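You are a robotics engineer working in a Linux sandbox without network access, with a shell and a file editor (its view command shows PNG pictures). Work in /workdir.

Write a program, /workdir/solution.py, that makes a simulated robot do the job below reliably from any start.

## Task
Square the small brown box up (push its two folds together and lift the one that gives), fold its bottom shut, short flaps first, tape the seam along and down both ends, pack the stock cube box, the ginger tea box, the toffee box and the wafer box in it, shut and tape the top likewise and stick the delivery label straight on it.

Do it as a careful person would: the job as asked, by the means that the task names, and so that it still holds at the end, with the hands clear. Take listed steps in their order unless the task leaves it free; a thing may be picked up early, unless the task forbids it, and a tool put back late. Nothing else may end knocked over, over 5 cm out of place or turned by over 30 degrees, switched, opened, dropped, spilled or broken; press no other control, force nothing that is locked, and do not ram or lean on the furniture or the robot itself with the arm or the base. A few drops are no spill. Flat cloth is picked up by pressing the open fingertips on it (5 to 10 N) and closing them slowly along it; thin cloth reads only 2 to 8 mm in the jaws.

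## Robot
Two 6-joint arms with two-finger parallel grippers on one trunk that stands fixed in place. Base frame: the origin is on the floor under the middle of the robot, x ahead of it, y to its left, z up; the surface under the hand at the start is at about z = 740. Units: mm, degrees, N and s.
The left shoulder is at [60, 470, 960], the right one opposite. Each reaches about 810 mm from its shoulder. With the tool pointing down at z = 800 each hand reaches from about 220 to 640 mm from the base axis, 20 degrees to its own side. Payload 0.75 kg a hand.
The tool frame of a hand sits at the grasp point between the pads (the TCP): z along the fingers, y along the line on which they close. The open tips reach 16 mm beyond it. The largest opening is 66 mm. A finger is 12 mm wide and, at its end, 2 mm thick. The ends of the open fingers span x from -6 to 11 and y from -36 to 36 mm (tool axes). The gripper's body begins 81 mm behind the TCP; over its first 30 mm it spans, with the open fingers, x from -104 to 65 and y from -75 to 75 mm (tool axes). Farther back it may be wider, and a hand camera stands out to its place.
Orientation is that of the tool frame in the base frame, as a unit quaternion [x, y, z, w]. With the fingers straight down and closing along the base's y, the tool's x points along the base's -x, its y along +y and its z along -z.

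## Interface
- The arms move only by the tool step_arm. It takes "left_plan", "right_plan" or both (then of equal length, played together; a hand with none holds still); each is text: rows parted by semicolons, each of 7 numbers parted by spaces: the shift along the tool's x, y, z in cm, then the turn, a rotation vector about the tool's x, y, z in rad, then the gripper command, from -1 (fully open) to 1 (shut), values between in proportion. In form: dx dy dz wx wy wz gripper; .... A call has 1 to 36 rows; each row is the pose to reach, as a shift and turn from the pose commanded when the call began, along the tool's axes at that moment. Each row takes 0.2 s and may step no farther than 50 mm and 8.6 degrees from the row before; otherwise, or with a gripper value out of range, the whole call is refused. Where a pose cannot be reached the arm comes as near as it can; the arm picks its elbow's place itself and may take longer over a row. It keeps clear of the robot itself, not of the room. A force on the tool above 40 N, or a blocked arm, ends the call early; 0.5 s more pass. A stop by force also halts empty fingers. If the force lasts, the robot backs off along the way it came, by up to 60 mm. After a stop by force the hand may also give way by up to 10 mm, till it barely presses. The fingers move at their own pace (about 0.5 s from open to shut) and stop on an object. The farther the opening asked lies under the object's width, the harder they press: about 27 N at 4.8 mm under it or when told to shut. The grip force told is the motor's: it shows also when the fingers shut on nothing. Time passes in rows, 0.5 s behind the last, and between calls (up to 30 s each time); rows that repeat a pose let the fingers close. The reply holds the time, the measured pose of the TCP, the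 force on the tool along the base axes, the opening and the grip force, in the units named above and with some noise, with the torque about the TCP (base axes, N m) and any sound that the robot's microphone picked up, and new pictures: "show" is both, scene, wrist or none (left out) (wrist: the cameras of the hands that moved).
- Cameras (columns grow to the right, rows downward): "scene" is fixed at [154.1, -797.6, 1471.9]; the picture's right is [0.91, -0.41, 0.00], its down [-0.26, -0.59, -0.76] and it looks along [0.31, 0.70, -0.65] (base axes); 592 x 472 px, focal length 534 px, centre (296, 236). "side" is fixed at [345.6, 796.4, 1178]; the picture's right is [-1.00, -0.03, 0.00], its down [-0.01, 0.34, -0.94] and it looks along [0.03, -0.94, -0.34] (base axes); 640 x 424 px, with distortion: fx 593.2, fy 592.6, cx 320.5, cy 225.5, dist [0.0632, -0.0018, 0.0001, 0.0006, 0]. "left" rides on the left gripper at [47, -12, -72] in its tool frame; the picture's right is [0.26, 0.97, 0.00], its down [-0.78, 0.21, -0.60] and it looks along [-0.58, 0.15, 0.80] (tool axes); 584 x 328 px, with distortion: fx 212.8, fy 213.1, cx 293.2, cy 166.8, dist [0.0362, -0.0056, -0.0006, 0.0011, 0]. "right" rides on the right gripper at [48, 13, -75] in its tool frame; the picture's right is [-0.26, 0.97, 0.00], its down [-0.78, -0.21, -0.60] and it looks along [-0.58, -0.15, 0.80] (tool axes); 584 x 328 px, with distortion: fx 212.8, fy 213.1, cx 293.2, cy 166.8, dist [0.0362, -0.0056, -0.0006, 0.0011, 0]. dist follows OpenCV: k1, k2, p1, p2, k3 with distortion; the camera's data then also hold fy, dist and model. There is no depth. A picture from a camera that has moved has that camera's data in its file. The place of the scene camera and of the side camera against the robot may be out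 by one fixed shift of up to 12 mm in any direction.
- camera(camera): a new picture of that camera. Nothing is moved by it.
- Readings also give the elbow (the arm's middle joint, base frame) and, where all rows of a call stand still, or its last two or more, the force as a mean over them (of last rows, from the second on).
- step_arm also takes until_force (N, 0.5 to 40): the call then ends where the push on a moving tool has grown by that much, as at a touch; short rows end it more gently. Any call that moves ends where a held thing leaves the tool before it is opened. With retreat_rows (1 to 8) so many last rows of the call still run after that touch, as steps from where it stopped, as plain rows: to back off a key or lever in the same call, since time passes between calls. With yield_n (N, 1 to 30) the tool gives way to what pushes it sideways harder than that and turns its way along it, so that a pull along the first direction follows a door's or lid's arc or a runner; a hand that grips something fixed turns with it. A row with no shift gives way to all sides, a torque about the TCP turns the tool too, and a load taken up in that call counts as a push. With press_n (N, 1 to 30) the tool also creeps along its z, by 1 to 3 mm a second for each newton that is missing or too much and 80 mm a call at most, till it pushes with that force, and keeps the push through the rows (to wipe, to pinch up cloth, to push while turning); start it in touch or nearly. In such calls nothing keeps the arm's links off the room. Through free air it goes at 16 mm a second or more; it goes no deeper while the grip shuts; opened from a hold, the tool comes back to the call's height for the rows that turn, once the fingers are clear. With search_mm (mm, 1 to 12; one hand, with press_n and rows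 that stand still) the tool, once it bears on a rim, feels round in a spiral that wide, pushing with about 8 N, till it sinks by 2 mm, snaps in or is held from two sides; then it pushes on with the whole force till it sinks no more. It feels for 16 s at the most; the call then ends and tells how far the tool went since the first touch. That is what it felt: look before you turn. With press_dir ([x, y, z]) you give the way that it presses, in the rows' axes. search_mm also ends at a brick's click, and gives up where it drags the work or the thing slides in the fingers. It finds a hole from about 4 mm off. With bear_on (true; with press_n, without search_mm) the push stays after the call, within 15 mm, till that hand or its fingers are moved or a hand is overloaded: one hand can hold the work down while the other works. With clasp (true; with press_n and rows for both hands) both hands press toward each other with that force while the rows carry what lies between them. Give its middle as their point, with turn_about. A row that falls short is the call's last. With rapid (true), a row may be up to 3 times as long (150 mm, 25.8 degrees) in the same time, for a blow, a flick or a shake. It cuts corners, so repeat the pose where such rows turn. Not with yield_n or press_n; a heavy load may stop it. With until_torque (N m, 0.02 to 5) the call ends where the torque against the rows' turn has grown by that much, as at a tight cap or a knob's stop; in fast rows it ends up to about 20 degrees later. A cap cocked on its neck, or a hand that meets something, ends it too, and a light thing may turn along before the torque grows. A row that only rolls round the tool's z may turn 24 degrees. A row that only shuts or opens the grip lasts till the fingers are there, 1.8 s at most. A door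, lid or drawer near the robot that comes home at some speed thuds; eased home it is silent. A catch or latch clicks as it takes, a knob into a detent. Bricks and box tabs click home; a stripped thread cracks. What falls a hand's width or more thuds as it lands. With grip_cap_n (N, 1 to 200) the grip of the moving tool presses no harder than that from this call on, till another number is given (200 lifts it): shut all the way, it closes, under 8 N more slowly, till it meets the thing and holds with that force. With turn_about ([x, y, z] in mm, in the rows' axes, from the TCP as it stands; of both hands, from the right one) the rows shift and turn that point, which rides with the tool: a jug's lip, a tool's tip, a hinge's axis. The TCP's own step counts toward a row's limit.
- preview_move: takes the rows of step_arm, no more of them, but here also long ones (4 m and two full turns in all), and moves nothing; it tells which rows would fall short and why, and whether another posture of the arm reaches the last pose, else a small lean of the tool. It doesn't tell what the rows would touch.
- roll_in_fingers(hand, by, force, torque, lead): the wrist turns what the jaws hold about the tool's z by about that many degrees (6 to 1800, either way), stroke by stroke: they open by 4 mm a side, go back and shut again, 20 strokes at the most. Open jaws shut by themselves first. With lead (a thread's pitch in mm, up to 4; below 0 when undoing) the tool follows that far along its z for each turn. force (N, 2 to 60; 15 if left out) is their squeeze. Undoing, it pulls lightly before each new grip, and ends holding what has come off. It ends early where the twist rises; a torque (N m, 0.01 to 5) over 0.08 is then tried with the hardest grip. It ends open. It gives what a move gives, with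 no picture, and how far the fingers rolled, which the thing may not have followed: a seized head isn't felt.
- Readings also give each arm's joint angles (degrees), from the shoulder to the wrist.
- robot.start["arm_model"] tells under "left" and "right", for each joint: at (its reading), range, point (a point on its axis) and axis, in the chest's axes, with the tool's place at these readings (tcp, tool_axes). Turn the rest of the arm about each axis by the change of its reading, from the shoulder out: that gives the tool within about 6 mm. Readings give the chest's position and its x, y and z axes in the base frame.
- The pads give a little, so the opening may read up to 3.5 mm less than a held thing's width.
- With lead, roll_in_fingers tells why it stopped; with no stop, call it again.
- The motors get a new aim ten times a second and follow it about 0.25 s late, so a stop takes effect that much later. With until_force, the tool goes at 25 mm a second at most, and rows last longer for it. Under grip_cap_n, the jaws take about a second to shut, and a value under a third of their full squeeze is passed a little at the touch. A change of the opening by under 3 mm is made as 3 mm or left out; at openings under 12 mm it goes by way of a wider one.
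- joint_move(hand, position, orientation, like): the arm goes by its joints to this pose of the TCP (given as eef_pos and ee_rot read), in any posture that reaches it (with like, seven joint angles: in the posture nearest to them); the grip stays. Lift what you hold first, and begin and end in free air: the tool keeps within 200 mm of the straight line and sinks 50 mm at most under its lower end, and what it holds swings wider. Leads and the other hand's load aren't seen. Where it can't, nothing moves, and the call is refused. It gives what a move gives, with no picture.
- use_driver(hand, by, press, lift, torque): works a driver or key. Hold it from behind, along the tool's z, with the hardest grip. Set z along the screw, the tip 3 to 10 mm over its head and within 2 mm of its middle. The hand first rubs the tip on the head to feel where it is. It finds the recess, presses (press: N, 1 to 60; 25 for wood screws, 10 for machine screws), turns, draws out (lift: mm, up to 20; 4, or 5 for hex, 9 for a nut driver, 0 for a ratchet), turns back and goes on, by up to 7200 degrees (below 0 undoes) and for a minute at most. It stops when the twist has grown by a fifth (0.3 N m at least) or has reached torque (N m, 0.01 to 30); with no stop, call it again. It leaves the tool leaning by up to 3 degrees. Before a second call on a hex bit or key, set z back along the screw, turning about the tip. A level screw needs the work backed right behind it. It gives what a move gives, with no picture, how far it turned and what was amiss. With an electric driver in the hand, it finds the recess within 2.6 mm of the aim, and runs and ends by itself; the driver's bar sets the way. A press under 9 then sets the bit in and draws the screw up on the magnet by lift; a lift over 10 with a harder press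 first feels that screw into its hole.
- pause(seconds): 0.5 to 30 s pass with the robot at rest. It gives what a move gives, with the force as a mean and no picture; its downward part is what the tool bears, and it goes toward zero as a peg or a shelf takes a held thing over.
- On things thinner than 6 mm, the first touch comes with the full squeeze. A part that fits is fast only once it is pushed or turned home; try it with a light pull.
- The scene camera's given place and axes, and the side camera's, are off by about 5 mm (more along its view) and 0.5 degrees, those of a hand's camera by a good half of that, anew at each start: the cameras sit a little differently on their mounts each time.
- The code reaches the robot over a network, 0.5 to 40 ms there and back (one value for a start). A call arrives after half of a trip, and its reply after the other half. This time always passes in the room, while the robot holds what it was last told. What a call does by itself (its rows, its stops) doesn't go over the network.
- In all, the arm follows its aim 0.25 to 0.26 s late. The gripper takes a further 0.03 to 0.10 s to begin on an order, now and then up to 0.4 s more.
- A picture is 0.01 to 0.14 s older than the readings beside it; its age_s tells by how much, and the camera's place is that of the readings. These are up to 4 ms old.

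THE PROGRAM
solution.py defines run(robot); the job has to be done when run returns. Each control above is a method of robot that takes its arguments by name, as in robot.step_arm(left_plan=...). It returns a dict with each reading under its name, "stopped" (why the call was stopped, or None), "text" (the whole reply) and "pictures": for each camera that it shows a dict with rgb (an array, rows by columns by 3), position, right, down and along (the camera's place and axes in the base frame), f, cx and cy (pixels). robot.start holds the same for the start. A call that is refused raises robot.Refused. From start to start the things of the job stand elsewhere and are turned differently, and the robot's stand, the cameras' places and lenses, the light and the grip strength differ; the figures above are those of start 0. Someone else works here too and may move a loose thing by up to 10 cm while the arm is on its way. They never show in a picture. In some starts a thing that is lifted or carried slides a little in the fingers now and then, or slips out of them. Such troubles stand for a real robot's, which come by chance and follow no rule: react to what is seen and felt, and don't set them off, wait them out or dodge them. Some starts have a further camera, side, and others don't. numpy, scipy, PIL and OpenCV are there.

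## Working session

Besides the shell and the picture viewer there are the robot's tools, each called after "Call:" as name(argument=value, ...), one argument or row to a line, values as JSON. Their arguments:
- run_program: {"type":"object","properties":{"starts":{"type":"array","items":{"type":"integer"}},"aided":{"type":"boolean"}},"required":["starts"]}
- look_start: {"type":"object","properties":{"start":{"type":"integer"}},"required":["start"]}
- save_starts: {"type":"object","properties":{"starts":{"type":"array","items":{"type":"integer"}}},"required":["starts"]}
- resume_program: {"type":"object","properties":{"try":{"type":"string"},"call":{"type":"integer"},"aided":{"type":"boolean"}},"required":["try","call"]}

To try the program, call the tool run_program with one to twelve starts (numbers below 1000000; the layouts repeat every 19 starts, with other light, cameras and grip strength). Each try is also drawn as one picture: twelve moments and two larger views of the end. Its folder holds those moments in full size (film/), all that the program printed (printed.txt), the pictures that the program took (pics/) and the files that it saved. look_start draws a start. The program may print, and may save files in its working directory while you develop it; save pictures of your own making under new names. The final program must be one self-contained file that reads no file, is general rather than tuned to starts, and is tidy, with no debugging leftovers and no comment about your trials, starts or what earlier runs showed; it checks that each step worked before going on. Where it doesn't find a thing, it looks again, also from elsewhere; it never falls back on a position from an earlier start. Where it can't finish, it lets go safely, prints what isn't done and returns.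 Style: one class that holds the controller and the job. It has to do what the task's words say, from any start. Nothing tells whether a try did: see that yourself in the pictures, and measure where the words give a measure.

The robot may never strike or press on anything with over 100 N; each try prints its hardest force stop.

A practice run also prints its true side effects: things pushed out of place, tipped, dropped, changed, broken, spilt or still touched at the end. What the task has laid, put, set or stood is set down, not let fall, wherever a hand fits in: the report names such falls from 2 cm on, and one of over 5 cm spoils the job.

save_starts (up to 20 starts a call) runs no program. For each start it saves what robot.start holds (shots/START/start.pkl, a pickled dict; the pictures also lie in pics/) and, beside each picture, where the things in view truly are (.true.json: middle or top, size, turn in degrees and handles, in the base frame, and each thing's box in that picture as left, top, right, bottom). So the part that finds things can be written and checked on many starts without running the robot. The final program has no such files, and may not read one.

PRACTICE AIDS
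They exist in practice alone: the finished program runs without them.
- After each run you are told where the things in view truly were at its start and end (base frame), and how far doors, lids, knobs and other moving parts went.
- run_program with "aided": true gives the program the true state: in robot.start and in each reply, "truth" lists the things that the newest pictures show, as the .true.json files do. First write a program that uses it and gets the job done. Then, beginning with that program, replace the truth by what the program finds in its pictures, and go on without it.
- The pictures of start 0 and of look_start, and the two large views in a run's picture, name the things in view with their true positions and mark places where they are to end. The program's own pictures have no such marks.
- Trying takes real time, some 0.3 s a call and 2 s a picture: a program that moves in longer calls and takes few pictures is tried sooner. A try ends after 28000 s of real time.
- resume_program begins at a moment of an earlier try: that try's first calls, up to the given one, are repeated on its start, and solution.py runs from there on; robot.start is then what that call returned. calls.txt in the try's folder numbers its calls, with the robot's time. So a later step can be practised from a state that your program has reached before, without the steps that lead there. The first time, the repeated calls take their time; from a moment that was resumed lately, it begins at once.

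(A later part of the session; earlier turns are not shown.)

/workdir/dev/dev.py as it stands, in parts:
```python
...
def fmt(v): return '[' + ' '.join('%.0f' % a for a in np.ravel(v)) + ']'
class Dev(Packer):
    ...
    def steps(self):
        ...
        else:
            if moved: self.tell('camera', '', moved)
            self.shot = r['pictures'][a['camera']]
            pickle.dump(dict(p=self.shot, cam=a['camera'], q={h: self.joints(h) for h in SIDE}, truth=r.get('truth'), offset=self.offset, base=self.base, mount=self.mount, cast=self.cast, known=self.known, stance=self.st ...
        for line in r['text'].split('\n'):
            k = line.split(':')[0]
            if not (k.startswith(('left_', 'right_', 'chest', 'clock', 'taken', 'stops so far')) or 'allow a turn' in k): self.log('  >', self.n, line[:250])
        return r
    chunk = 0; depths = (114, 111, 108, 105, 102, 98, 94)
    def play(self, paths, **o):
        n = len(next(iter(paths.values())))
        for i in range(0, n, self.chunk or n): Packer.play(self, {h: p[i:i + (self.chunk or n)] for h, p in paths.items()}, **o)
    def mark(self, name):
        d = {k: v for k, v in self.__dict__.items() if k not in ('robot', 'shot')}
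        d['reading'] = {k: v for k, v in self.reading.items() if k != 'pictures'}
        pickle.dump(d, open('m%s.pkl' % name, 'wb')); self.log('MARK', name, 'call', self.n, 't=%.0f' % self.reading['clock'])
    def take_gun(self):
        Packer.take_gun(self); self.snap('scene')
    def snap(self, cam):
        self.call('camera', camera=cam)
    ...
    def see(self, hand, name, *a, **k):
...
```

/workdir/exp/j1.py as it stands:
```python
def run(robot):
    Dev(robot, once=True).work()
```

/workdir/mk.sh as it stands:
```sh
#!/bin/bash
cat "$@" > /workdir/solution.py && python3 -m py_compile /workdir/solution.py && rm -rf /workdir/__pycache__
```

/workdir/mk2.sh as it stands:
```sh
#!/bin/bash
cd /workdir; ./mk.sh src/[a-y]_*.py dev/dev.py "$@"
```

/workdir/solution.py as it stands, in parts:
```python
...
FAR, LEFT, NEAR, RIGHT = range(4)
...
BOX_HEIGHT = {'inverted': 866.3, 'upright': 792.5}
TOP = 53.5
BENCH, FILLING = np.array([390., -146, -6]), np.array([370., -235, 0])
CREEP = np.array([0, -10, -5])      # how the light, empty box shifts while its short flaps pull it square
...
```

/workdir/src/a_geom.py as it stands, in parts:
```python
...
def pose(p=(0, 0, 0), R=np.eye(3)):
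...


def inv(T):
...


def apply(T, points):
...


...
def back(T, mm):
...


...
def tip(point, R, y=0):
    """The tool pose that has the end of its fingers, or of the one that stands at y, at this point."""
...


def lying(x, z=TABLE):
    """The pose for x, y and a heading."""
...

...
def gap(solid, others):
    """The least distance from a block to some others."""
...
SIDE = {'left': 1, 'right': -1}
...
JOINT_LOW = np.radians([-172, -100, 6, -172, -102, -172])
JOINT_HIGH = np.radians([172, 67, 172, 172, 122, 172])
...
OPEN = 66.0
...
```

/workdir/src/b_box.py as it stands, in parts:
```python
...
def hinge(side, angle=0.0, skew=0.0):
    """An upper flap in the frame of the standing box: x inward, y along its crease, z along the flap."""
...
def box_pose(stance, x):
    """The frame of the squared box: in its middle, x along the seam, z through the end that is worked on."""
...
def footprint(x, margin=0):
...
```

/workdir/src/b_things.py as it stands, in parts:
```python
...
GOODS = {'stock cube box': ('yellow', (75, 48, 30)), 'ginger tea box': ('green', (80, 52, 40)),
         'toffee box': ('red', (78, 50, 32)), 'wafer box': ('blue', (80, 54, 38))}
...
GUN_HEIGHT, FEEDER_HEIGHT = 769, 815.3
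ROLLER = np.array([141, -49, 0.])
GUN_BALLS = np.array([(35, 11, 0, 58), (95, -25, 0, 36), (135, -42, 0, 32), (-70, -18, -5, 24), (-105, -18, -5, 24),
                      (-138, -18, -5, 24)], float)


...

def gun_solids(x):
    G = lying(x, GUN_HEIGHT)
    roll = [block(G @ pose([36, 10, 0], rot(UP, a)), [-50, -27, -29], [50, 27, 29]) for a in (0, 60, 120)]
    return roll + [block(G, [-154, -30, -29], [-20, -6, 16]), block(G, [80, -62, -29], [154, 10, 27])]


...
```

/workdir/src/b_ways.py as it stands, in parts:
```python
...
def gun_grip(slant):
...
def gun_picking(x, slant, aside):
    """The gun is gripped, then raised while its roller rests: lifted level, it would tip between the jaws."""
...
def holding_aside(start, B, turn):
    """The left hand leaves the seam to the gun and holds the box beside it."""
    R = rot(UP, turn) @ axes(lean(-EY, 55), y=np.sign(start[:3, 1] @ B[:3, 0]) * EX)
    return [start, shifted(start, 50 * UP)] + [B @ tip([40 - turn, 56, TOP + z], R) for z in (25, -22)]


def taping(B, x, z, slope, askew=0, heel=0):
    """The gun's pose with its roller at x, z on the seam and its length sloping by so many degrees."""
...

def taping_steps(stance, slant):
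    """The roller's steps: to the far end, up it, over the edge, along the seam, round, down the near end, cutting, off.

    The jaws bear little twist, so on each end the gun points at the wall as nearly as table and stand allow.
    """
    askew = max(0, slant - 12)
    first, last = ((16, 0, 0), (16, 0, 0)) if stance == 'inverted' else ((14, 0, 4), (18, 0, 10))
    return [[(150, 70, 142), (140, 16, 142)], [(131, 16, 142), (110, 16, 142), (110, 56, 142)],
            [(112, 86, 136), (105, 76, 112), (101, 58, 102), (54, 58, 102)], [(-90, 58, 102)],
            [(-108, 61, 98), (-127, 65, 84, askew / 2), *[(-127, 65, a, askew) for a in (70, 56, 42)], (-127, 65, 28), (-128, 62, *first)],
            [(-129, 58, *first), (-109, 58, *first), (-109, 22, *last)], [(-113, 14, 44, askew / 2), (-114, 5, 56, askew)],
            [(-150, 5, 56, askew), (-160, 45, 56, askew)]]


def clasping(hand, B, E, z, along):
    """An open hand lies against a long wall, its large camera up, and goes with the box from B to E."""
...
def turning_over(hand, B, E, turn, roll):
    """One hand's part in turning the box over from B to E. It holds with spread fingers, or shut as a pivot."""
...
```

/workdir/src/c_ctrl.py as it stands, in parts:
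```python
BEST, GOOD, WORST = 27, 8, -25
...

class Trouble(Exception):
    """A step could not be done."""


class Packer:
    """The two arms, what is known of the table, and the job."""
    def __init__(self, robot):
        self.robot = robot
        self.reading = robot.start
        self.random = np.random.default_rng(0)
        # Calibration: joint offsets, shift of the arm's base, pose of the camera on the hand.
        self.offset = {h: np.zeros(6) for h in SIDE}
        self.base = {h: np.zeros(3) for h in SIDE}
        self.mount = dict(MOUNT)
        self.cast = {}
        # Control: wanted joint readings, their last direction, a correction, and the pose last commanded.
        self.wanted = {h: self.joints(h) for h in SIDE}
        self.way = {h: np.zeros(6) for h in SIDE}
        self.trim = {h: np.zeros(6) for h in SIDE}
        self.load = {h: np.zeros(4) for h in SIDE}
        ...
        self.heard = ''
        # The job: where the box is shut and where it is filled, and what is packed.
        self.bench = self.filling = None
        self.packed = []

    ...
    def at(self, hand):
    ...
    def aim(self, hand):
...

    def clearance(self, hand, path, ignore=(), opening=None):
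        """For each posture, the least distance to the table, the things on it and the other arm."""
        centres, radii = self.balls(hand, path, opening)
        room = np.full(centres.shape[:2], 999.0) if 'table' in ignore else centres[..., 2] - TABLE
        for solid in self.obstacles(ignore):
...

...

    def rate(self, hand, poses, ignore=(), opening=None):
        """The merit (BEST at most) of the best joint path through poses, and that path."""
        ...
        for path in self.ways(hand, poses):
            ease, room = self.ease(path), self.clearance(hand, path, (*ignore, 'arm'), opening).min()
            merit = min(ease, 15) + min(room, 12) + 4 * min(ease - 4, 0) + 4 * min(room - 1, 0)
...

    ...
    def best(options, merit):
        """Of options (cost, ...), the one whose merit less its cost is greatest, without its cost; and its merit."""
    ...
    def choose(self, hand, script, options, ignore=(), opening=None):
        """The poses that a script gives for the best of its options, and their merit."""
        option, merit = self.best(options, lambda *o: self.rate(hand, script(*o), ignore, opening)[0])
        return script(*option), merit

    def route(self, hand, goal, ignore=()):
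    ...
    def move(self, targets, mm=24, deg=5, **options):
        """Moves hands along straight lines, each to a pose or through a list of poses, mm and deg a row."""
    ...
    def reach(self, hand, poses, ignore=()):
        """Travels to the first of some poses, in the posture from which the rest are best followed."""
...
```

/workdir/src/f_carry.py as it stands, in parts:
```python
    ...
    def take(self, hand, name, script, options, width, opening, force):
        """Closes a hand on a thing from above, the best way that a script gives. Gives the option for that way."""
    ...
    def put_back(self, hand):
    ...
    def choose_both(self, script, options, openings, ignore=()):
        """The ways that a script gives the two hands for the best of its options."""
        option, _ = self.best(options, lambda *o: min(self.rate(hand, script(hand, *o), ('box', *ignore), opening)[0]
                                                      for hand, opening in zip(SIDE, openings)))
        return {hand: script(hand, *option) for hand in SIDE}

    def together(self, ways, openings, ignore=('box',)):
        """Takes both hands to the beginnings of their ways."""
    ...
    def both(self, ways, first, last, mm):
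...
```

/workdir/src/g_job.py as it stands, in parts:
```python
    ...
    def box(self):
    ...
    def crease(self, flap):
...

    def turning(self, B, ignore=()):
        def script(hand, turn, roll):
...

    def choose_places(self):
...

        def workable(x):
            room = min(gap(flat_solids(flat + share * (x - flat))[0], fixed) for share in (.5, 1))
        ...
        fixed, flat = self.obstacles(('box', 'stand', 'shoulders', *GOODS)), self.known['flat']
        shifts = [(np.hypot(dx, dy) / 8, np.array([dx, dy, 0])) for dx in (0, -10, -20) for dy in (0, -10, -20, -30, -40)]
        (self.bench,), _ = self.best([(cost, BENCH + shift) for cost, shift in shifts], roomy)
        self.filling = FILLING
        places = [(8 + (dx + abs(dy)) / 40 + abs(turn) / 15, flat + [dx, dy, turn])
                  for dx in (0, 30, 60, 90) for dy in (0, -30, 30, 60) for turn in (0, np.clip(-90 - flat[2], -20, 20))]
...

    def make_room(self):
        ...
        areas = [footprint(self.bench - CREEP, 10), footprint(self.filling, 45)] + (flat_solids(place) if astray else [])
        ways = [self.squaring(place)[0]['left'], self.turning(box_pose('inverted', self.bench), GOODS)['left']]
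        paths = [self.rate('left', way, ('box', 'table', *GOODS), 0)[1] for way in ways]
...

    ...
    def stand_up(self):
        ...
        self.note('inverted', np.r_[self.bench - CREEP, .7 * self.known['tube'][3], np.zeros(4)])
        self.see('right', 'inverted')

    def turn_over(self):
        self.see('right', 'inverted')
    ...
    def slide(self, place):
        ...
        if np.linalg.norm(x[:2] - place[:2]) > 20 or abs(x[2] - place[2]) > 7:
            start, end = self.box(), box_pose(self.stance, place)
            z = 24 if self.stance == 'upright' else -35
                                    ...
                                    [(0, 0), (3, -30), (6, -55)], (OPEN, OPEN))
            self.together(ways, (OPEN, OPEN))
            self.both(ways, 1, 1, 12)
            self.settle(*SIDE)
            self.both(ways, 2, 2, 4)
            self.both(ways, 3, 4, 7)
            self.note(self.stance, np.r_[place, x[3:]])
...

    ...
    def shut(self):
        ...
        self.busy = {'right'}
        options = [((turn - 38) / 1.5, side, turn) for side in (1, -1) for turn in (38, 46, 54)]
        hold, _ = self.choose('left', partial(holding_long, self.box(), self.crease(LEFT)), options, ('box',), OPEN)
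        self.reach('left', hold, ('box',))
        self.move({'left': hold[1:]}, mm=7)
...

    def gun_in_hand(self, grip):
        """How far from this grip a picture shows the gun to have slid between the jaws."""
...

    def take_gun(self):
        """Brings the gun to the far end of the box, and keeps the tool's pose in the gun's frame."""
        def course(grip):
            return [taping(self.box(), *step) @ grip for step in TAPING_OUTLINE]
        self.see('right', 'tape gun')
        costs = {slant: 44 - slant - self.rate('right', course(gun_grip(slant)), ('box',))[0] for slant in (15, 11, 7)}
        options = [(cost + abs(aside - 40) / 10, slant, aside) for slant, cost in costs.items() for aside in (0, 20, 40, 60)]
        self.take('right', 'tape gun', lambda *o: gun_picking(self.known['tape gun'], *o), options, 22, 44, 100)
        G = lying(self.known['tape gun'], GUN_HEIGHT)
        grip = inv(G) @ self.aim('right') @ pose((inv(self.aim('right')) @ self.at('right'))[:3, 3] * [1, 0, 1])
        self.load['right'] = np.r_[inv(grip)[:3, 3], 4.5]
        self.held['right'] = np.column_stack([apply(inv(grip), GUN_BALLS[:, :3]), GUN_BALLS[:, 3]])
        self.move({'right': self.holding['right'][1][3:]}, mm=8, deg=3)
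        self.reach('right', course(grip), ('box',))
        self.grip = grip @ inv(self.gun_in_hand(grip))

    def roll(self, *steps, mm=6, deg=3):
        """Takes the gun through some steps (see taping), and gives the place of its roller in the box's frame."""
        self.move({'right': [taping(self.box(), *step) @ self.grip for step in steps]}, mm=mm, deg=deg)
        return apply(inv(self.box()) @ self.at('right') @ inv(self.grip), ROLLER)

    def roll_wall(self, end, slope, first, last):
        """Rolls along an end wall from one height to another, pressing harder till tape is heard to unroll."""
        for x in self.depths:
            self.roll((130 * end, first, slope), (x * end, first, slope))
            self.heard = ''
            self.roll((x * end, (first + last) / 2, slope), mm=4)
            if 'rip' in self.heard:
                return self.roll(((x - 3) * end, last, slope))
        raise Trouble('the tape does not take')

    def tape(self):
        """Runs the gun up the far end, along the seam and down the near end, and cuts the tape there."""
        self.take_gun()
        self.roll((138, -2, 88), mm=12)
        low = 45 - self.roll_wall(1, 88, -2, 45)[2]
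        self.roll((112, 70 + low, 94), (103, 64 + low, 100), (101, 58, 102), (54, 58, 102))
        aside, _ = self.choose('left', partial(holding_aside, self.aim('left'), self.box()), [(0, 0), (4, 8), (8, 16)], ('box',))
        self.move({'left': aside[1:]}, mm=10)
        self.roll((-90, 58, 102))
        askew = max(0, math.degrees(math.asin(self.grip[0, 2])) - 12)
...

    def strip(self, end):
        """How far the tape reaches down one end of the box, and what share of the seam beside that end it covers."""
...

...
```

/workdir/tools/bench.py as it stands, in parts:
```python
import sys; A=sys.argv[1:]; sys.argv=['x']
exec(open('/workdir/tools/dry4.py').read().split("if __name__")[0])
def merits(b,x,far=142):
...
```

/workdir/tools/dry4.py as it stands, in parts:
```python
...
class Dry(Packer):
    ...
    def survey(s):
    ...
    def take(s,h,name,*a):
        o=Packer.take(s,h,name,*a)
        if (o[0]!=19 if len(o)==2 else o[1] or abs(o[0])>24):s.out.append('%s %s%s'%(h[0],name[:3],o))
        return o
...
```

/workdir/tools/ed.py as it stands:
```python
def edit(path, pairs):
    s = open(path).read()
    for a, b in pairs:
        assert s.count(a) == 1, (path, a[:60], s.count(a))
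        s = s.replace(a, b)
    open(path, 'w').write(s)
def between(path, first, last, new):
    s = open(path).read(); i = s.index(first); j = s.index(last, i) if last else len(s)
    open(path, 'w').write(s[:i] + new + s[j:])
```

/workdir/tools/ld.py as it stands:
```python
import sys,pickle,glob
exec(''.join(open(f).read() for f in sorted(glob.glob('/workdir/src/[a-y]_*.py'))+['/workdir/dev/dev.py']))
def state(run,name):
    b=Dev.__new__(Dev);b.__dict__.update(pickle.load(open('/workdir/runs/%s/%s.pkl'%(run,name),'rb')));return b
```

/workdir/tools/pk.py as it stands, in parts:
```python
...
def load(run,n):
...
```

```bash
cd /workdir && python3 - <<'E'
exec(open('tools/ed.py').read())
edit('src/c_ctrl.py',[("def clearance(self, hand, path, ignore=(), opening=None):","def clearance(self, hand, path, ignore=(), opening=None, held=None):"),
("centres, radii = self.balls(hand, path, opening)\n","centres, radii = self.balls(hand, path, opening, held)\n"),
("def rate(self, hand, poses, ignore=(), opening=None):","def rate(self, hand, poses, ignore=(), opening=None, held=None):"),
("(*ignore, 'arm'), opening).min()","(*ignore, 'arm'), opening, held).min()"),
("""        # The job: where the box is shut and where it is filled, and what is packed.
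        self.bench = self.filling = None
""","""        # The job: where the box is shut and where it is filled, the tool's pose on the gun, and what is packed.
        self.bench = self.filling = self.grip = None
""")])
edit('src/f_carry.py',[('''for the best of its options."""
        option, _ = self.best(options, lambda *o: min(self.rate(hand, script(hand, *o), ('box', *ignore), opening)[0]
                                                      for hand, opening in zip(SIDE, openings)))
        return {hand: script(hand, *option) for hand in SIDE}''','''for the best of its options, and their merit."""
        option, merit = self.best(options, lambda *o: least(self.rate(hand, script(hand, *o), ('box', *ignore), opening)[0]
                                                            for hand, opening in zip(SIDE, openings)))
        return {hand: script(hand, *option) for hand in SIDE}, merit''')])
edit('src/c_ctrl.py',[('''

class Trouble''','''

def least(merits):
    """The least of some merits; once one is hopeless, the rest are not worked out."""
    found = BEST
    for merit in merits:
        found = min(found, merit)
        if found < WORST:
            break
    return found


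class Trouble''')])
edit('src/b_things.py',[('''GUN_BALLS = np.array([(35, 11, 0, 58), (95, -25, 0, 36), (135, -42, 0, 32), (-70, -18, -5, 24), (-105, -18, -5, 24),
                      (-138, -18, -5, 24)], float)
''',''),('''def gun_solids(x):''','''def gun_balls(grip):
    """Balls that cover the gun, in the frame of a tool that holds it."""
    balls = np.array([(35, 11, 0, 58), (95, -25, 0, 36), (135, -42, 0, 32), (-70, -18, 0, 22), (-105, -18, 0, 22),
                      (-138, -18, 0, 22)], float)
    return np.column_stack([apply(inv(grip), balls[:, :3]), balls[:, 3]])


def gun_solids(x):''')])
between('src/g_job.py','    def turning(self','        def workable(x):','''    def turning(self, x, filling, ignore=()):
        def script(hand, turn, roll):
            return turning_over(hand, box_pose('inverted', x), box_pose('upright', filling), turn, None if hand == 'right' else roll)
        options = [(abs(roll - 100) / 8, turn, roll) for turn in (1, -1) for roll in (100, 75, 125, 150)]
        return self.choose_both(script, options, (0, OPEN), ignore)

    def sliding(self, stance, x, place, ignore=()):
        def script(hand, along):
            return clasping(hand, box_pose(stance, x), box_pose(stance, place), 30 if stance == 'upright' else -35, along)
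        return self.choose_both(script, [(abs(along) / 10, along) for along in (0, -30, 25, -55)], (OPEN, OPEN), ignore)

    def closing(self, B, crease, ignore=()):
        options = [((turn - 38) / 1.5, side, turn) for side in (1, -1) for turn in (38, 46, 54)]
        return self.choose('left', partial(holding_long, B, crease), options, ('box', *ignore), OPEN)

    def course(self, stance, x, grip, ignore=()):
        """The tool's way when it tapes a box that stands at x, and its merit."""
        way = [taping(box_pose(stance, x), *step) @ grip for steps in taping_steps(stance, grip) for step in steps]
        return way, self.rate('right', way, ('box', 'tape gun', *ignore), 22, gun_balls(grip))[0]

    def choose_places(self):
        """Chooses where the box is shut and where it is filled, and gives the place for squaring it."""
        def for_filling(x):
            yield 2 * gap(footprint(x), fixed)
            yield self.turning(x, x, GOODS)[1] + 12

        def for_shutting(x):
            yield 2 * min(gap(footprint(x), fixed), gap(footprint(x - CREEP), fixed))
            yield self.course('upright', x, gun_grip(11), GOODS)[1] + 2
            yield self.course('inverted', x, gun_grip(11), GOODS)[1] + 5
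            yield self.sliding('upright', self.filling, x, GOODS)[1] + 10
            yield self.closing(box_pose('upright', x), hinge(LEFT), GOODS)[1] + 5
            yield self.turning(x, self.filling, GOODS)[1] + 12

''')
between('src/g_job.py',"        shifts = [(np.hypot","        places = [(8 +",'''        shifts = [(np.linalg.norm(shift) / 8, FILLING + shift) for shift in itertools.product((0, -15, 15), (0, 15, 30, 45), (0, 6))]
        (self.filling,), _ = self.best(shifts, lambda x: least(for_filling(x)))
        shifts = [(np.linalg.norm(np.multiply(shift, [1, .7, 2])) / 10, BENCH + shift)
                  for shift in itertools.product((0, 10, -10, -20), (0, -20, -40, -60, 20), (0, -4, -8, -12, 4))]
        (self.bench,), _ = self.best(shifts, lambda x: least(for_shutting(x)))
''')
edit('src/g_job.py',[("self.turning(box_pose('inverted', self.bench), GOODS)['left']]","self.turning(self.bench, self.filling, GOODS)[0]['left']]"),
("""        self.see('right', 'inverted')
        ways = self.turning(self.box())
""","""        ways, _ = self.turning(self.see('right', 'inverted'), self.filling)
"""),
("""        options = [((turn - 38) / 1.5, side, turn) for side in (1, -1) for turn in (38, 46, 54)]
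        hold, _ = self.choose('left', partial(holding_long, self.box(), self.crease(LEFT)), options, ('box',), OPEN)
""","""        hold, _ = self.closing(self.box(), self.crease(LEFT))
"""),("self.both(ways, 3, 4, 7)","self.both(ways, 3, 5, 7)")])
between('src/g_job.py',"            start, end = self.box(), box_pose(self.stance, place)","            self.together(ways, (OPEN, OPEN))\n            self.both(ways, 1, 1, 12)","            ways, _ = self.sliding(self.stance, x, place)\n")
between('src/g_job.py',"    def take_gun(self):","    def strip(self, end):",'''    def take_gun(self):
        """Brings the gun to the far end of the box, and keeps the tool's pose in the gun's frame."""
        course = partial(self.course, self.stance, self.known[self.stance])
        self.see('right', 'tape gun')
        costs = {slant: 44 - slant - course(gun_grip(slant))[1] for slant in (15, 11, 7)}
        options = [(cost + abs(aside - 40) / 10, slant, aside) for slant, cost in costs.items() for aside in range(0, 81, 20)]
        self.take('right', 'tape gun', lambda *o: gun_picking(self.known['tape gun'], *o), options, 22, 44, 100)
        G = lying(self.known['tape gun'], GUN_HEIGHT)
        grip = inv(G) @ self.aim('right') @ pose((inv(self.aim('right')) @ self.at('right'))[:3, 3] * [1, 0, 1])
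        self.load['right'], self.held['right'] = np.r_[inv(grip)[:3, 3], 4.5], gun_balls(grip)
        self.move({'right': self.holding['right'][1][3:]}, mm=8, deg=3)
        self.reach('right', course(grip)[0], ('box',))
        self.grip = grip @ inv(self.gun_in_hand(grip))

    def roll(self, steps, mm=6):
        self.move({'right': [taping(self.box(), *step) @ self.grip for step in steps]}, mm=mm, deg=3)

    def tape(self):
        """Runs the gun up the far end, along the seam and down the near end, and cuts the tape there."""
        self.take_gun()
        coming, rising, starting, crossing, rounding, falling, cutting, leaving = taping_steps(self.stance, self.grip)
        self.roll(coming, mm=10)
        self.roll(rising, mm=4)
        self.roll(starting)
        aside, _ = self.choose('left', partial(holding_aside, self.aim('left'), self.box()),
                               [(turn / 2, turn) for turn in range(0, 33, 8)], ('box',))
        self.move({'left': aside[1:]}, mm=10)
        self.roll(crossing)
        self.roll(rounding)
        self.roll(falling, mm=4)
        self.heard = ''
        self.roll(cutting)
        self.roll(leaving, mm=10)
        self.move({'left': [aside[2], back(aside[2], 100)]})
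        self.busy.clear()
        self.put_back('right')
        if 'snap' not in self.heard:
            raise Trouble('the tape was not cut')

''')
edit('src/b_ways.py',[("def taping_steps(stance, slant):","def taping_steps(stance, grip):"),("askew = max(0, slant - 12)","askew = max(0, math.degrees(math.asin(grip[0, 2])) - 12)"),
("tip([40 - turn, 56, TOP + z], R)","tip([40 - turn, 56 + turn / 8, TOP + z], R)")])
edit('tools/dry4.py',[("o[0]!=19","o[0]!=15")])
E
./mk2.sh exp/j1.py; nproc; time python3 tools/dry4.py
```

```text
2
0 t687 n230 p48 cpu23 | bench [355 -115 -26]; ERR shut and tape the top: the right arm has no free way ['seal:1566', 'slide:1412', 'see:1075']
1 t996 n309 p61 cpu23 | bench [355 -115 -26]
2 t1 n1 p1 cpu12 | bench [355 -115 -26]; drag [0 0 20]; ERR square the box: there is no free spot for the stock cube box ['square:1357', 'make_room:1347', 'shift_goods:52']
3 t693 n233 p48 cpu29 | r tap[11, 40]; turn_over:1393 r m1(e2 c9); l sto[12, -9, -1]; ERR shut and tape the top: the right arm has no free way ['seal:1566', 'slide:1412', 'see:1075']
4 t706 n231 p48 cpu22 | bench [345 -135 -26]; turn_over:1393 r m1(e2 c9); slide:1406 l m4(e3 c8); ERR shut and tape the top: the right arm has no free way ['seal:1566', 'slide:1412', 'see:1075']
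5 t924 n288 p60 cpu25 | bench [355 -135 -22]; r tap[11, 40]; label:1588 l m-70(e17 c-16); ERR stick the label on: the left hand cannot get at its work ['label:1588', 'reach:50', 'reach:901']
6 t732 n251 p52 cpu16 | bench [345 -135 -22]; drag [0 0 20]; sto->[445 160]; tof->[490 280]; turn_over:1393 r m3(e2 c9); slide:1406 l m-30(e6 c-6); ERR shut and tape the top: the left hand cannot get at its work ['seal:1566', 'slide:1406', 'together:1255']
7 t970 n303 p61 cpu25 | bench [355 -115 -26]
8 t1021 n329 p66 cpu22 | bench [355 -155 -22]; l tof[0, 9, 1]; tof->[400 80]; sto->[490 280]; take_gun:1518 r m5(e11 c0); label:1588 l m-53(e6 c-11); ERR stick the label on: the left hand cannot get at its work ['label:1588', 'reach:50', 'reach:901']
9 t984 n316 p63 cpu23 | bench [355 -115 -26]; sto->[310 80]
10 t25 n14 p3 cpu15 | bench [355 -115 -26]; sto->[310 80]; ERR square the box: there is no free spot for the wafer box ['square:1357', 'make_room:1347', 'shift_goods:52']
11 t1026 n326 p63 cpu31 | drag [0 0 17]; gin->[490 320]; r tap[7, 40]; turn_over:1393 l m-15(e9 c-4); HIT turn_over:1393 feeder -4; turn_over:1393 r m-15(e5 c-3); HIT turn_over:1397 tape g -5; r tap[11, 40]; label:1588 l m-17(e21 c-5)
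12 t968 n306 p61 cpu27 | sto->[310 80]; turn_over:1393 r m2(e2 c9); label:1588 l m-23(e16 c-6)
13 t1024 n334 p65 cpu27 | bench [355 -115 -26]; drag [0 30 16]; tof->[490 0]; sto->[400 80]
14 t1020 n322 p63 cpu31 | r tap[11, 40]; turn_over:1393 r m2(e2 c9); l tof[24, 9, -1]
15 t1069 n347 p67 cpu24 | bench [355 -135 -22]; sto->[490 160]; tof->[400 240]; turn_over:1393 r m3(e2 c9); label:1588 l m-5(e13 c-3)
16 t679 n227 p48 cpu24 | bench [355 -115 -26]; gin->[355 120]; r sto[24, 23, 1]; ERR shut and tape the top: the right arm has no free way ['seal:1566', 'slide:1412', 'see:1075']
17 t1002 n319 p63 cpu29 | bench [355 -115 -26]; drag [0 30 20]; tof->[355 80]; sto->[490 280]
18 t665 n225 p48 cpu24 | bench [355 -115 -26]; waf->[400 120]; sto->[310 80]; ERR shut and tape the top: the right arm has no free way ['seal:1566', 'slide:1412', 'see:1075']
real	3m57.908s
user	7m42.110s
sys	0m0.698s
```

```bash
cd /workdir && python3 - <<'E'
exec(open('tools/ed.py').read())
edit('dev/dev.py',[("    chunk = 0; depths = (114, 111, 108, 105, 102, 98, 94)\n","""    chunk = 0
    def roll(self, steps, mm=6):
        for part in ([steps[:2], steps[2:]] if mm == 4 else [steps[:1], steps[1:2], steps[2:]] if len(steps) == 4 else [steps]): Packer.roll(self, part, mm)
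""")])
E
./mk2.sh exp/j1.py
```

```text
(no output)
```

Call:
run_program(
  starts=[1,7],
  aided=true,
)

```text
start 1: the program ran to its end; ended at 1245 s after 444 calls; force stops 0; side effects: none; picture: runs/059_start1/film.png
truly, at the start (base frame, mm): stock cube box middle [301.0, 81.0, 755.0], turned 11.0 degrees; small brown box inside top [327.0, -147.0, 818.0], turned -64.0 degrees; ginger tea box middle [289.0, 215.0, 760.0], turned 27.0 degrees; toffee box middle [429.0, 60.0, 756.0], turned 164.0 degrees; wafer box middle [425.0, 203.0, 759.0], turned 168.0 degrees; delivery label middle [573.0, 167.0, 815.0], turned -78.0 degrees; small brown box left wall middle [352.0, -96.0, 748.0], turned to 2.0 degrees (shut 90.0, open 0.0); small brown box back wall middle [432.0, -263.0, 751.0], turned to 178.0 degrees (shut 90.0, open 0.0); small brown box front bottom flap middle [288.0, -166.0, 742.0], turned to 0.0 degrees (shut 90.0, open 0.0); small brown box front top flap middle [448.0, -90.0, 742.0], turned to 0.0 degrees (shut 90.0, open 0.0); small brown box left bottom flap middle [276.0, -133.0, 748.0], turned to 0.0 degrees (shut 90.0, open 0.0); small brown box left top flap middle [429.0, -60.0, 748.0], turned to 0.0 degrees (shut 90.0, open 0.0); small brown box back bottom flap middle [352.0, -302.0, 751.0], turned to 0.0 degrees (shut 90.0, open 0.0); small brown box back top flap middle [513.0, -225.0, 751.0], turned to 0.0 degrees (shut 90.0, open 0.0); small brown box right wall middle [448.0, -295.0, 744.0], turned to 2.0 degrees (shut 90.0, open 0.0); small brown box right bottom flap middle [371.0, -332.0, 744.0], turned to -0.0 degrees (shut 90.0, open 0.0)
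truly, at the end (base frame, mm): small brown box middle [393.0, -50.0, 792.0], turned -20.0 degrees; stock cube box middle [334.0, -67.0, 762.0], turned 161.0 degrees; small brown box inside top [367.0, -122.0, 748.0], turned -20.0 degrees; ginger tea box middle [400.0, -185.0, 767.0], turned 163.0 degrees; toffee box middle [304.0, -144.0, 763.0], turned 160.0 degrees; wafer box middle [423.0, -105.0, 766.0], turned -19.0 degrees; delivery label middle [359.0, -125.0, 845.0], turned -113.0 degrees; red tape gun middle [449.0, -520.0, 769.0], turned 27.0 degrees; small brown box back top flap middle [353.0, -159.0, 843.0], turned to 90.3 degrees (shut 90.0, open 0.0); small brown box back wall middle [340.0, -194.0, 792.0], turned to 90.1 degrees (shut 90.0, open 0.0); small brown box right top flap middle [436.0, -148.0, 839.0], turned to 90.0 degrees (shut 90.0, open 0.0); small brown box left top flap middle [297.0, -97.0, 839.0], turned to 90.0 degrees (shut 90.0, open 0.0); small brown box front top flap middle [380.0, -86.0, 843.0], turned to 90.3 degrees (shut 90.0, open 0.0); small brown box right wall middle [472.0, -161.0, 792.0], turned to 89.9 degrees (shut 90.0, open 0.0)
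truly, parts that move: small brown box left wall turns from 90 (shut) to 0 (open) degrees: 2 at the start, 2 to 92.2 on the way, 89.9 at the end; small brown box back wall turns from 90 (shut) to 0 (open) degrees: 178 at the start, 87.8 to 178 on the way, 90.1 at the end; small brown box front bottom flap turns from 90 (shut) to 0 (open) degrees: 0 at the start, -0.9 to 90.3 on the way, 90 at the end; small brown box front top flap turns from 90 (shut) to 0 (open) degrees: 0 at the start, -21.3 to 90.3 on the way, 90.3 at the end; small brown box left bottom flap turns from 90 (shut) to 0 (open) degrees: 0 at the start, 0 to 124 on the way, 89.7 at the end; small brown box left top flap turns from 90 (shut) to 0 (open) degrees: 0 at the start, 0 to 125.2 on the way, 90 at the end; small brown box back bottom flap turns from 90 (shut) to 0 (open) degrees: 0 at the start, -9.9 to 90.3 on the way, 90 at the end; small brown box back top flap turns from 90 (shut) to 0 (open) degrees: 0 at the start, -24.5 to 90.3 on the way, 90.3 at the end
The box is packed, taped and labelled.

start 7: the program ran to its end; ended at 207 s after 70 calls; force stops 0; side effects: none; picture: runs/059_start7/film.png
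truly, at the start (base frame, mm): small brown box middle [319.0, -153.0, 742.0], turned -80.0 degrees; stock cube box middle [330.0, 60.0, 755.0], turned -93.0 degrees; small brown box inside top [275.0, -161.0, 818.0], turned -80.0 degrees; ginger tea box middle [304.0, 259.0, 760.0], turned 74.0 degrees; toffee box middle [448.0, 64.0, 756.0], turned -40.0 degrees; wafer box middle [456.0, 219.0, 759.0], turned 21.0 degrees; delivery label middle [598.0, 136.0, 815.0], turned -113.0 degrees; small brown box left wall middle [313.0, -118.0, 748.0], turned to 2.0 degrees (shut 90.0, open 0.0); small brown box left top flap middle [397.0, -103.0, 748.0], turned to 0.0 degrees (shut 90.0, open 0.0); small brown box left bottom flap middle [229.0, -133.0, 748.0], turned to 0.0 degrees (shut 90.0, open 0.0); small brown box front top flap middle [407.0, -137.0, 742.0], turned to 0.0 degrees (shut 90.0, open 0.0); small brown box front bottom flap middle [232.0, -169.0, 742.0], turned to 0.0 degrees (shut 90.0, open 0.0); small brown box back wall middle [346.0, -300.0, 751.0], turned to 178.0 degrees (shut 90.0, open 0.0); small brown box back top flap middle [433.0, -285.0, 751.0], turned to 0.0 degrees (shut 90.0, open 0.0); label feeder middle [622.0, 126.0, 777.0], turned -113.0 degrees; small brown box back bottom flap middle [258.0, -316.0, 751.0], turned to 0.0 degrees (shut 90.0, open 0.0)
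truly, at the end (base frame, mm): small brown box middle [334.0, -211.0, 742.0], turned -80.0 degrees; stock cube box middle [332.0, 52.0, 755.0], turned -93.0 degrees; small brown box inside top [290.0, -219.0, 818.0], turned -80.0 degrees; ginger tea box middle [304.0, 259.0, 760.0], turned 74.0 degrees; toffee box middle [448.0, 64.0, 756.0], turned -40.0 degrees; wafer box middle [456.0, 219.0, 759.0], turned 21.0 degrees; delivery label middle [598.0, 136.0, 815.0], turned -113.0 degrees; small brown box back bottom flap middle [253.0, -263.0, 891.0], turned to -0.7 degrees (shut 90.0, open 0.0); small brown box back wall middle [340.0, -248.0, 891.0], turned to 104.6 degrees (shut 90.0, open 0.0); small brown box right bottom flap middle [273.0, -354.0, 816.0], turned to 0.0 degrees (shut 90.0, open 0.0); small brown box left bottom flap middle [234.0, -134.0, 817.0], turned to -0.0 degrees (shut 90.0, open 0.0); small brown box front bottom flap middle [246.0, -226.0, 742.0], turned to 0.0 degrees (shut 90.0, open 0.0); small brown box right wall middle [356.0, -340.0, 816.0], turned to 75.4 degrees (shut 90.0, open 0.0); small brown box left wall middle [318.0, -120.0, 817.0], turned to 75.4 degrees (shut 90.0, open 0.0); small brown box back top flap middle [428.0, -233.0, 891.0], turned to 0.1 degrees (shut 90.0, open 0.0); small brown box right top flap middle [440.0, -325.0, 816.0], turned to 0.0 degrees (shut 90.0, open 0.0)
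truly, parts that move: small brown box left wall turns from 90 (shut) to 0 (open) degrees: 2 at the start, 2 to 91.5 on the way, 75.4 at the end; small brown box left top flap turns from 90 (shut) to 0 (open) degrees: 0 at the start, 0 to 0 on the way, -0 at the end; small brown box left bottom flap turns from 90 (shut) to 0 (open) degrees: 0 at the start, 0 to 0 on the way, -0 at the end; small brown box front top flap turns from 90 (shut) to 0 (open) degrees: 0 at the start, 0 to 0 on the way, 0 at the end; small brown box front bottom flap turns from 90 (shut) to 0 (open) degrees: 0 at the start, 0 to 0 on the way, 0 at the end; small brown box back wall turns from 90 (shut) to 0 (open) degrees: 178 at the start, 88.5 to 178 on the way, 104.6 at the end; small brown box back top flap turns from 90 (shut) to 0 (open) degrees: 0 at the start, 0 to 0.1 on the way, 0.1 at the end; small brown box back bottom flap turns from 90 (shut) to 0 (open) degrees: 0 at the start, -5.2 to 0 on the way, -0.7 at the end
Could not stand it up: the fingers missed the flap.
```

```bash
cd /workdir && ./lt 059_start1 1 444 | grep -E "phi|STRIP|hue" | sed 's/ g2[78]//' | cut -c1-150; ./lg 059_start7 60 70
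```

```text
130 F[0 0 -2] w21.8 phi 141 t89 [140 -1 16] fk [140 -2 11] box [0 5 0]
131 F[12 -2 -6] w21.8 small [372 -48 866] y156 t90 phi 139 t90 [124 -5 9] fk [122 -3 7] box [-2 4 0] < rip
132 F[4 -2 -7] w22.1 phi 138 t90 [123 -6 41] fk [121 -4 40] box [-2 4 0] < rip, rip
133 F[0 0 -7] w22.1 phi 134 t90 [114 -2 77] fk [112 0 77] box [-2 4 0]
134 F[6 0 -4] w22.1 phi 111 t89 [103 -2 72] fk [104 -2 70] box [-2 4 0]
135 F[5 1 1] w21.8 phi 103 t91 [48 2 66] fk [53 2 63] box [-2 4 0] < rip, rip
137 F[3 1 1] w21.8 phi 103 t91 [-98 2 66] fk [-94 5 65] box [-2 4 0] < rip, rip, rip, rip
138 F[0 -3 -4] w21.8 phi 52 t90 [-136 -1 55] fk [-129 -1 57] box [-2 4 0]
139 F[2 -3 -2] w21.8 phi 18 t89 [-135 -3 49] fk [-129 0 54] box [-2 4 0]
140 F[-6 6 -6] w21.8 small [374 -51 866] y157 t90 phi 18 t90 [-125 -2 43] fk [-118 1 49] box [2 3 0] < rip
141 F[-4 2 -2] w21.8 phi 18 t90 [-124 -1 10] fk [-119 2 15] box [2 3 0] < rip, rip
142 F[-3 5 -4] w22.1 phi 58 t90 [-129 -5 -2] fk [-121 -1 0] box [2 3 0] < snap
143 F[-1 1 -8] w22.1 phi 58 t89 [-172 -6 34] fk [-162 -1 37] box [2 3 0]
hue 1 [42 35 36 35 36 35 35 36 33 33 35 31 14 2 0 -2 0]
hue 1 [1 48 72 71 62 25 16 15 14 16 20]
hue -1 [71 67 63 63 62 61 61 59 45 20 4 0 0 0 -1 -1 -2]
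hue -1 [-31 37 42 44 48 63 68 71 72 72 76]
STRIP 74 0.9090909090909091 59 0.9090909090909091
391 F[1 0 -3] w21.8 phi 141 t90 [142 -3 16] fk [140 -3 10] box [1 1 0]
392 F[13 -2 -6] w22.4 phi 138 t90 [127 -5 6] fk [122 -4 6] box [1 1 0] < rip
393 F[9 -1 -7] w22.4 phi 136 t90 [128 -6 37] fk [121 -4 41] box [1 1 0] < rip, rip
394 F[8 1 -6] w22.6 phi 132 t90 [118 -4 74] fk [112 -2 78] box [1 1 0]
395 F[6 1 -6] w22.1 phi 111 t91 [105 1 72] fk [105 -3 69] box [1 1 0]
396 F[6 1 0] w21.8 phi 103 t92 [47 6 66] fk [52 2 62] box [1 1 0] < rip, rip
398 F[4 2 0] w21.8 phi 103 t92 [-96 4 65] fk [-93 4 64] box [1 1 0] < rip, rip, rip, rip
399 F[0 -4 -4] w21.8 phi 54 t93 [-134 2 56] fk [-128 -2 57] box [1 1 0]
400 F[2 -4 -1] w21.8 phi 15 t86 [-133 1 52] fk [-129 -2 56] box [1 1 0]
401 F[-7 6 -6] w21.8 phi 16 t87 [-126 2 48] fk [-121 3 53] box [1 1 0] < rip
402 F[-5 -1 -1] w22.1 phi 21 t81 [-126 0 8] fk [-119 1 15] box [1 1 0] < rip
403 F[-3 5 -6] w22.1 phi 59 t93 [-132 -3 -2] fk [-121 0 1] box [1 1 0] < snap
404 F[0 0 -7] w22.1 phi 60 t92 [-176 -4 34] fk [-163 -2 38] box [1 1 0]
hue 1 [45 48 44 41 43 42 44 43 46 51 52 49 46 45 45 46 45]
hue 1 [-28 -2 7 9 75 94 85 72 24 6 -3]
hue -1 [62 62 62 62 62 65 65 63 63 62 56 45 38 38 36 33 32]
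hue -1 [34 29 28 27 21 25 26 39 52 58 65]
STRIP 94 0.45454545454545453 94 1.0
60 move:1370 | R [347 -302 924] e[-1 0 -2] F[1 0 -3] | lw 78 | small [334 -211 742] y-80 t0
61 move:1370 | R [351 -321 972] e[0 -2 -3] F[0 0 -2]
fit 63 see/fit:1081 [ 337.6 -219.5 9.3 15.8 -0. 0. 0.2 -0.5] hits [106] of [109] doubt 0.9
SAW tube [338 -220 9 16 0 0 0 0] error [1 9 -1]
MARK 2 call 63
64 stand_up/park/travel:895 | L [299 450 1090] e[-1 0 0] F[2 -1 2] | rw 76
67 stand_up:1381 | R [244 -254 893] e[-1 0 -1] F[0 2 2]
68 stand_up/jaws:1382 | R [247 -256 896] e[1 -2 2] F[-3 -4 16] w7.3 g22 | bbf -5 lw 76
69 stand_up/jaws:1383 | R [246 -255 892] e[0 -1 -2] F[-1 0 1] g0 | bbf -1
TROUBLE 69 stand it up Trouble('the fingers missed the flap') ['stand_up:1384']
```

```bash
cd /workdir
cat > /tmp/m.py <<'E'
import sys; A=sys.argv[1:]; sys.argv=['x']
exec(open('/workdir/tools/dry4.py').read().split("if __name__")[0])
def why(b,h,way,ig,op,held=None):
    m,p=b.rate(h,way,ig,op,held)
    if p is None:return 'X'
    c={n:b.clearance(h,p,[k for k in [*b.solids,'table'] if k!=n]+['arm'],op,held) for n in [*b.solids,'table'] if n not in ig};n=min(c,key=lambda n:c[n].min())
    E=np.degrees(np.c_[p-JOINT_LOW,JOINT_HIGH-p,p[:,2]-.4,np.abs(p[:,4])+.05]);i,j=np.unravel_index(E.argmin(),E.shape)
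    return ('e%.0f(%d@%d%%)'%(E.min(),j,100*i/len(p)) if E.min()<10 else '')+('c%.0f(%s@%d%%)'%(c[n].min(),n[:5],100*c[n].argmin()/len(p)) if c[n].min()<8 else '')
def job(a):
    b=Dry(a[0]);b.survey();x=np.array(a[1][:3],float);f=np.array(a[1][3:] or FILLING,float);ig=('box',*GOODS);o={}
    g=gun_grip(11)
    for st in BOX_HEIGHT:o['tape'+st[0]]=why(b,'right',b.course(st,x,g,GOODS)[0],(*ig,'tape gun'),22,gun_balls(g))
    for n,w,ops in (('slide',b.sliding('upright',f,x,GOODS)[0],(OPEN,OPEN)),('turn',b.turning(x,f,GOODS)[0],(0,OPEN))):
        for h,op in zip(SIDE,ops):o[n+h[0]]=why(b,h,w[h],ig,op)
    o['close']=why(b,'left',b.closing(box_pose('upright',x),hinge(LEFT),GOODS)[0],ig,OPEN)
    return '%d %s '%(a[0],fmt(a[1]))+' '.join(k+':'+v for k,v in o.items() if v)
if __name__=='__main__':
    import multiprocessing as mp
    with mp.Pool(2) as P:
        for r in P.imap(job,[(s,x) for s in eval(A[0]) for x in eval(A[1])]):print(r,flush=True)
E
cp /tmp/m.py tools/why.py; python3 tools/why.py '[9]' '[(365,-135,-22),(355,-115,-26),(365,-150,-22),(365,-150,-16),(380,-150,-16),(380,-150,-28),(350,-150,-28)]'; python3 tools/why.py '[4,6,8,11]' '[(345,-135,-24),(345,-165,-24),(365,-135,-22,370,-205,0)]'
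```

```text
9 [365 -135 -22] tapeu:e10(7@3%)c7(stand@80%) slidel:e8(7@81%) turnl:e4(7@92%) turnr:e5(5@92%)
9 [355 -115 -26] tapeu:c6(stand@94%) slidel:e4(7@81%) turnl:e4(7@92%) turnr:e5(5@92%)
9 [365 -150 -22] tapeu:e10(7@3%)c7(stand@80%) slidel:e7(7@80%) turnl:e3(7@5%) turnr:e5(5@92%)
9 [365 -150 -16] tapei:e10(7@0%) tapeu:e2(7@3%)c7(stand@94%) slidel:e6(7@30%) turnl:e4(7@92%) turnr:e5(5@92%)
9 [380 -150 -16] tapei:X tapeu:X slidel:e9(7@27%) turnl:e4(7@92%) turnr:e5(5@92%)
9 [380 -150 -28] tapeu:c7(stand@80%) slidel:e4(7@81%) slider:e5(4@92%)c-9(stand@92%) turnl:X turnr:X
9 [350 -150 -28] tapeu:c4(stand@94%) slidel:e4(7@80%) slider:e2(4@92%)c-16(stand@92%) turnl:e0(7@5%) turnr:X
4 [345 -135 -24] tapeu:c-6(leafl@3%) slidel:e5(7@81%) turnl:e4(7@92%) turnr:e5(5@92%)c5(tape @94%)
4 [345 -165 -24] tapeu:c-9(leafl@3%) slidel:e1(7@80%) turnl:e2(7@5%) turnr:e5(5@92%)c5(tape @94%)
4 [365 -135 -22 370 -205 0] tapei:c5(leafl@3%) tapeu:e10(7@3%)c-28(leafl@3%) slidel:e8(7@80%) turnl:e5(7@5%)c7(feede@0%) turnr:e5(5@92%)
6 [345 -135 -24] tapeu:c-5(stand@94%) slidel:e5(7@81%)c-6(feede@90%) turnl:e4(7@92%)c-15(feede@0%) turnr:e5(5@92%)c8(stand@0%)
6 [345 -165 -24] tapeu:c-5(stand@94%) slidel:e1(7@80%)c-4(feede@90%) turnl:e2(7@5%)c-7(feede@1%) turnr:e5(5@92%)c8(stand@0%)
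6 [365 -135 -22 370 -205 0] tapeu:e10(7@3%)c-9(leafl@3%) slidel:e8(7@80%)c-6(feede@90%) turnl:e6(7@5%)c-16(feede@0%) turnr:X
8 [345 -135 -24] tapeu:c-5(stand@94%) slidel:e5(7@81%)c-1(feede@90%) turnl:e4(7@92%)c3(feede@1%) turnr:e5(5@92%)c8(stand@0%)
8 [345 -165 -24] tapeu:c-5(stand@94%) slidel:e1(7@80%) turnl:e2(7@5%)c3(feede@3%) turnr:e5(5@92%)c8(stand@0%)
8 [365 -135 -22 370 -205 0] tapeu:e10(7@3%)c-11(leafl@3%) slidel:e8(7@80%)c0(feede@90%) turnl:e5(7@5%)c3(feede@1%) turnr:e5(5@92%)
11 [345 -135 -24] tapeu:c-5(stand@94%) slidel:e9(7@27%) slider:e6(4@90%)c-12(tape @9%) turnl:e4(7@92%)c-6(feede@0%) turnr:X
11 [345 -165 -24] tapeu:c-5(stand@94%) slidel:e6(7@80%) slider:e7(4@90%)c-12(tape @10%) turnl:e2(7@5%) turnr:e5(5@92%)c-22(tape @94%)
11 [365 -135 -22 370 -205 0] tapeu:e10(7@3%)c7(stand@80%) slidel:e8(7@80%)c7(feede@90%) slider:c-9(tape @0%) turnl:e5(7@5%)c1(feede@0%) turnr:e5(5@92%)c-11(tape @96%)
```

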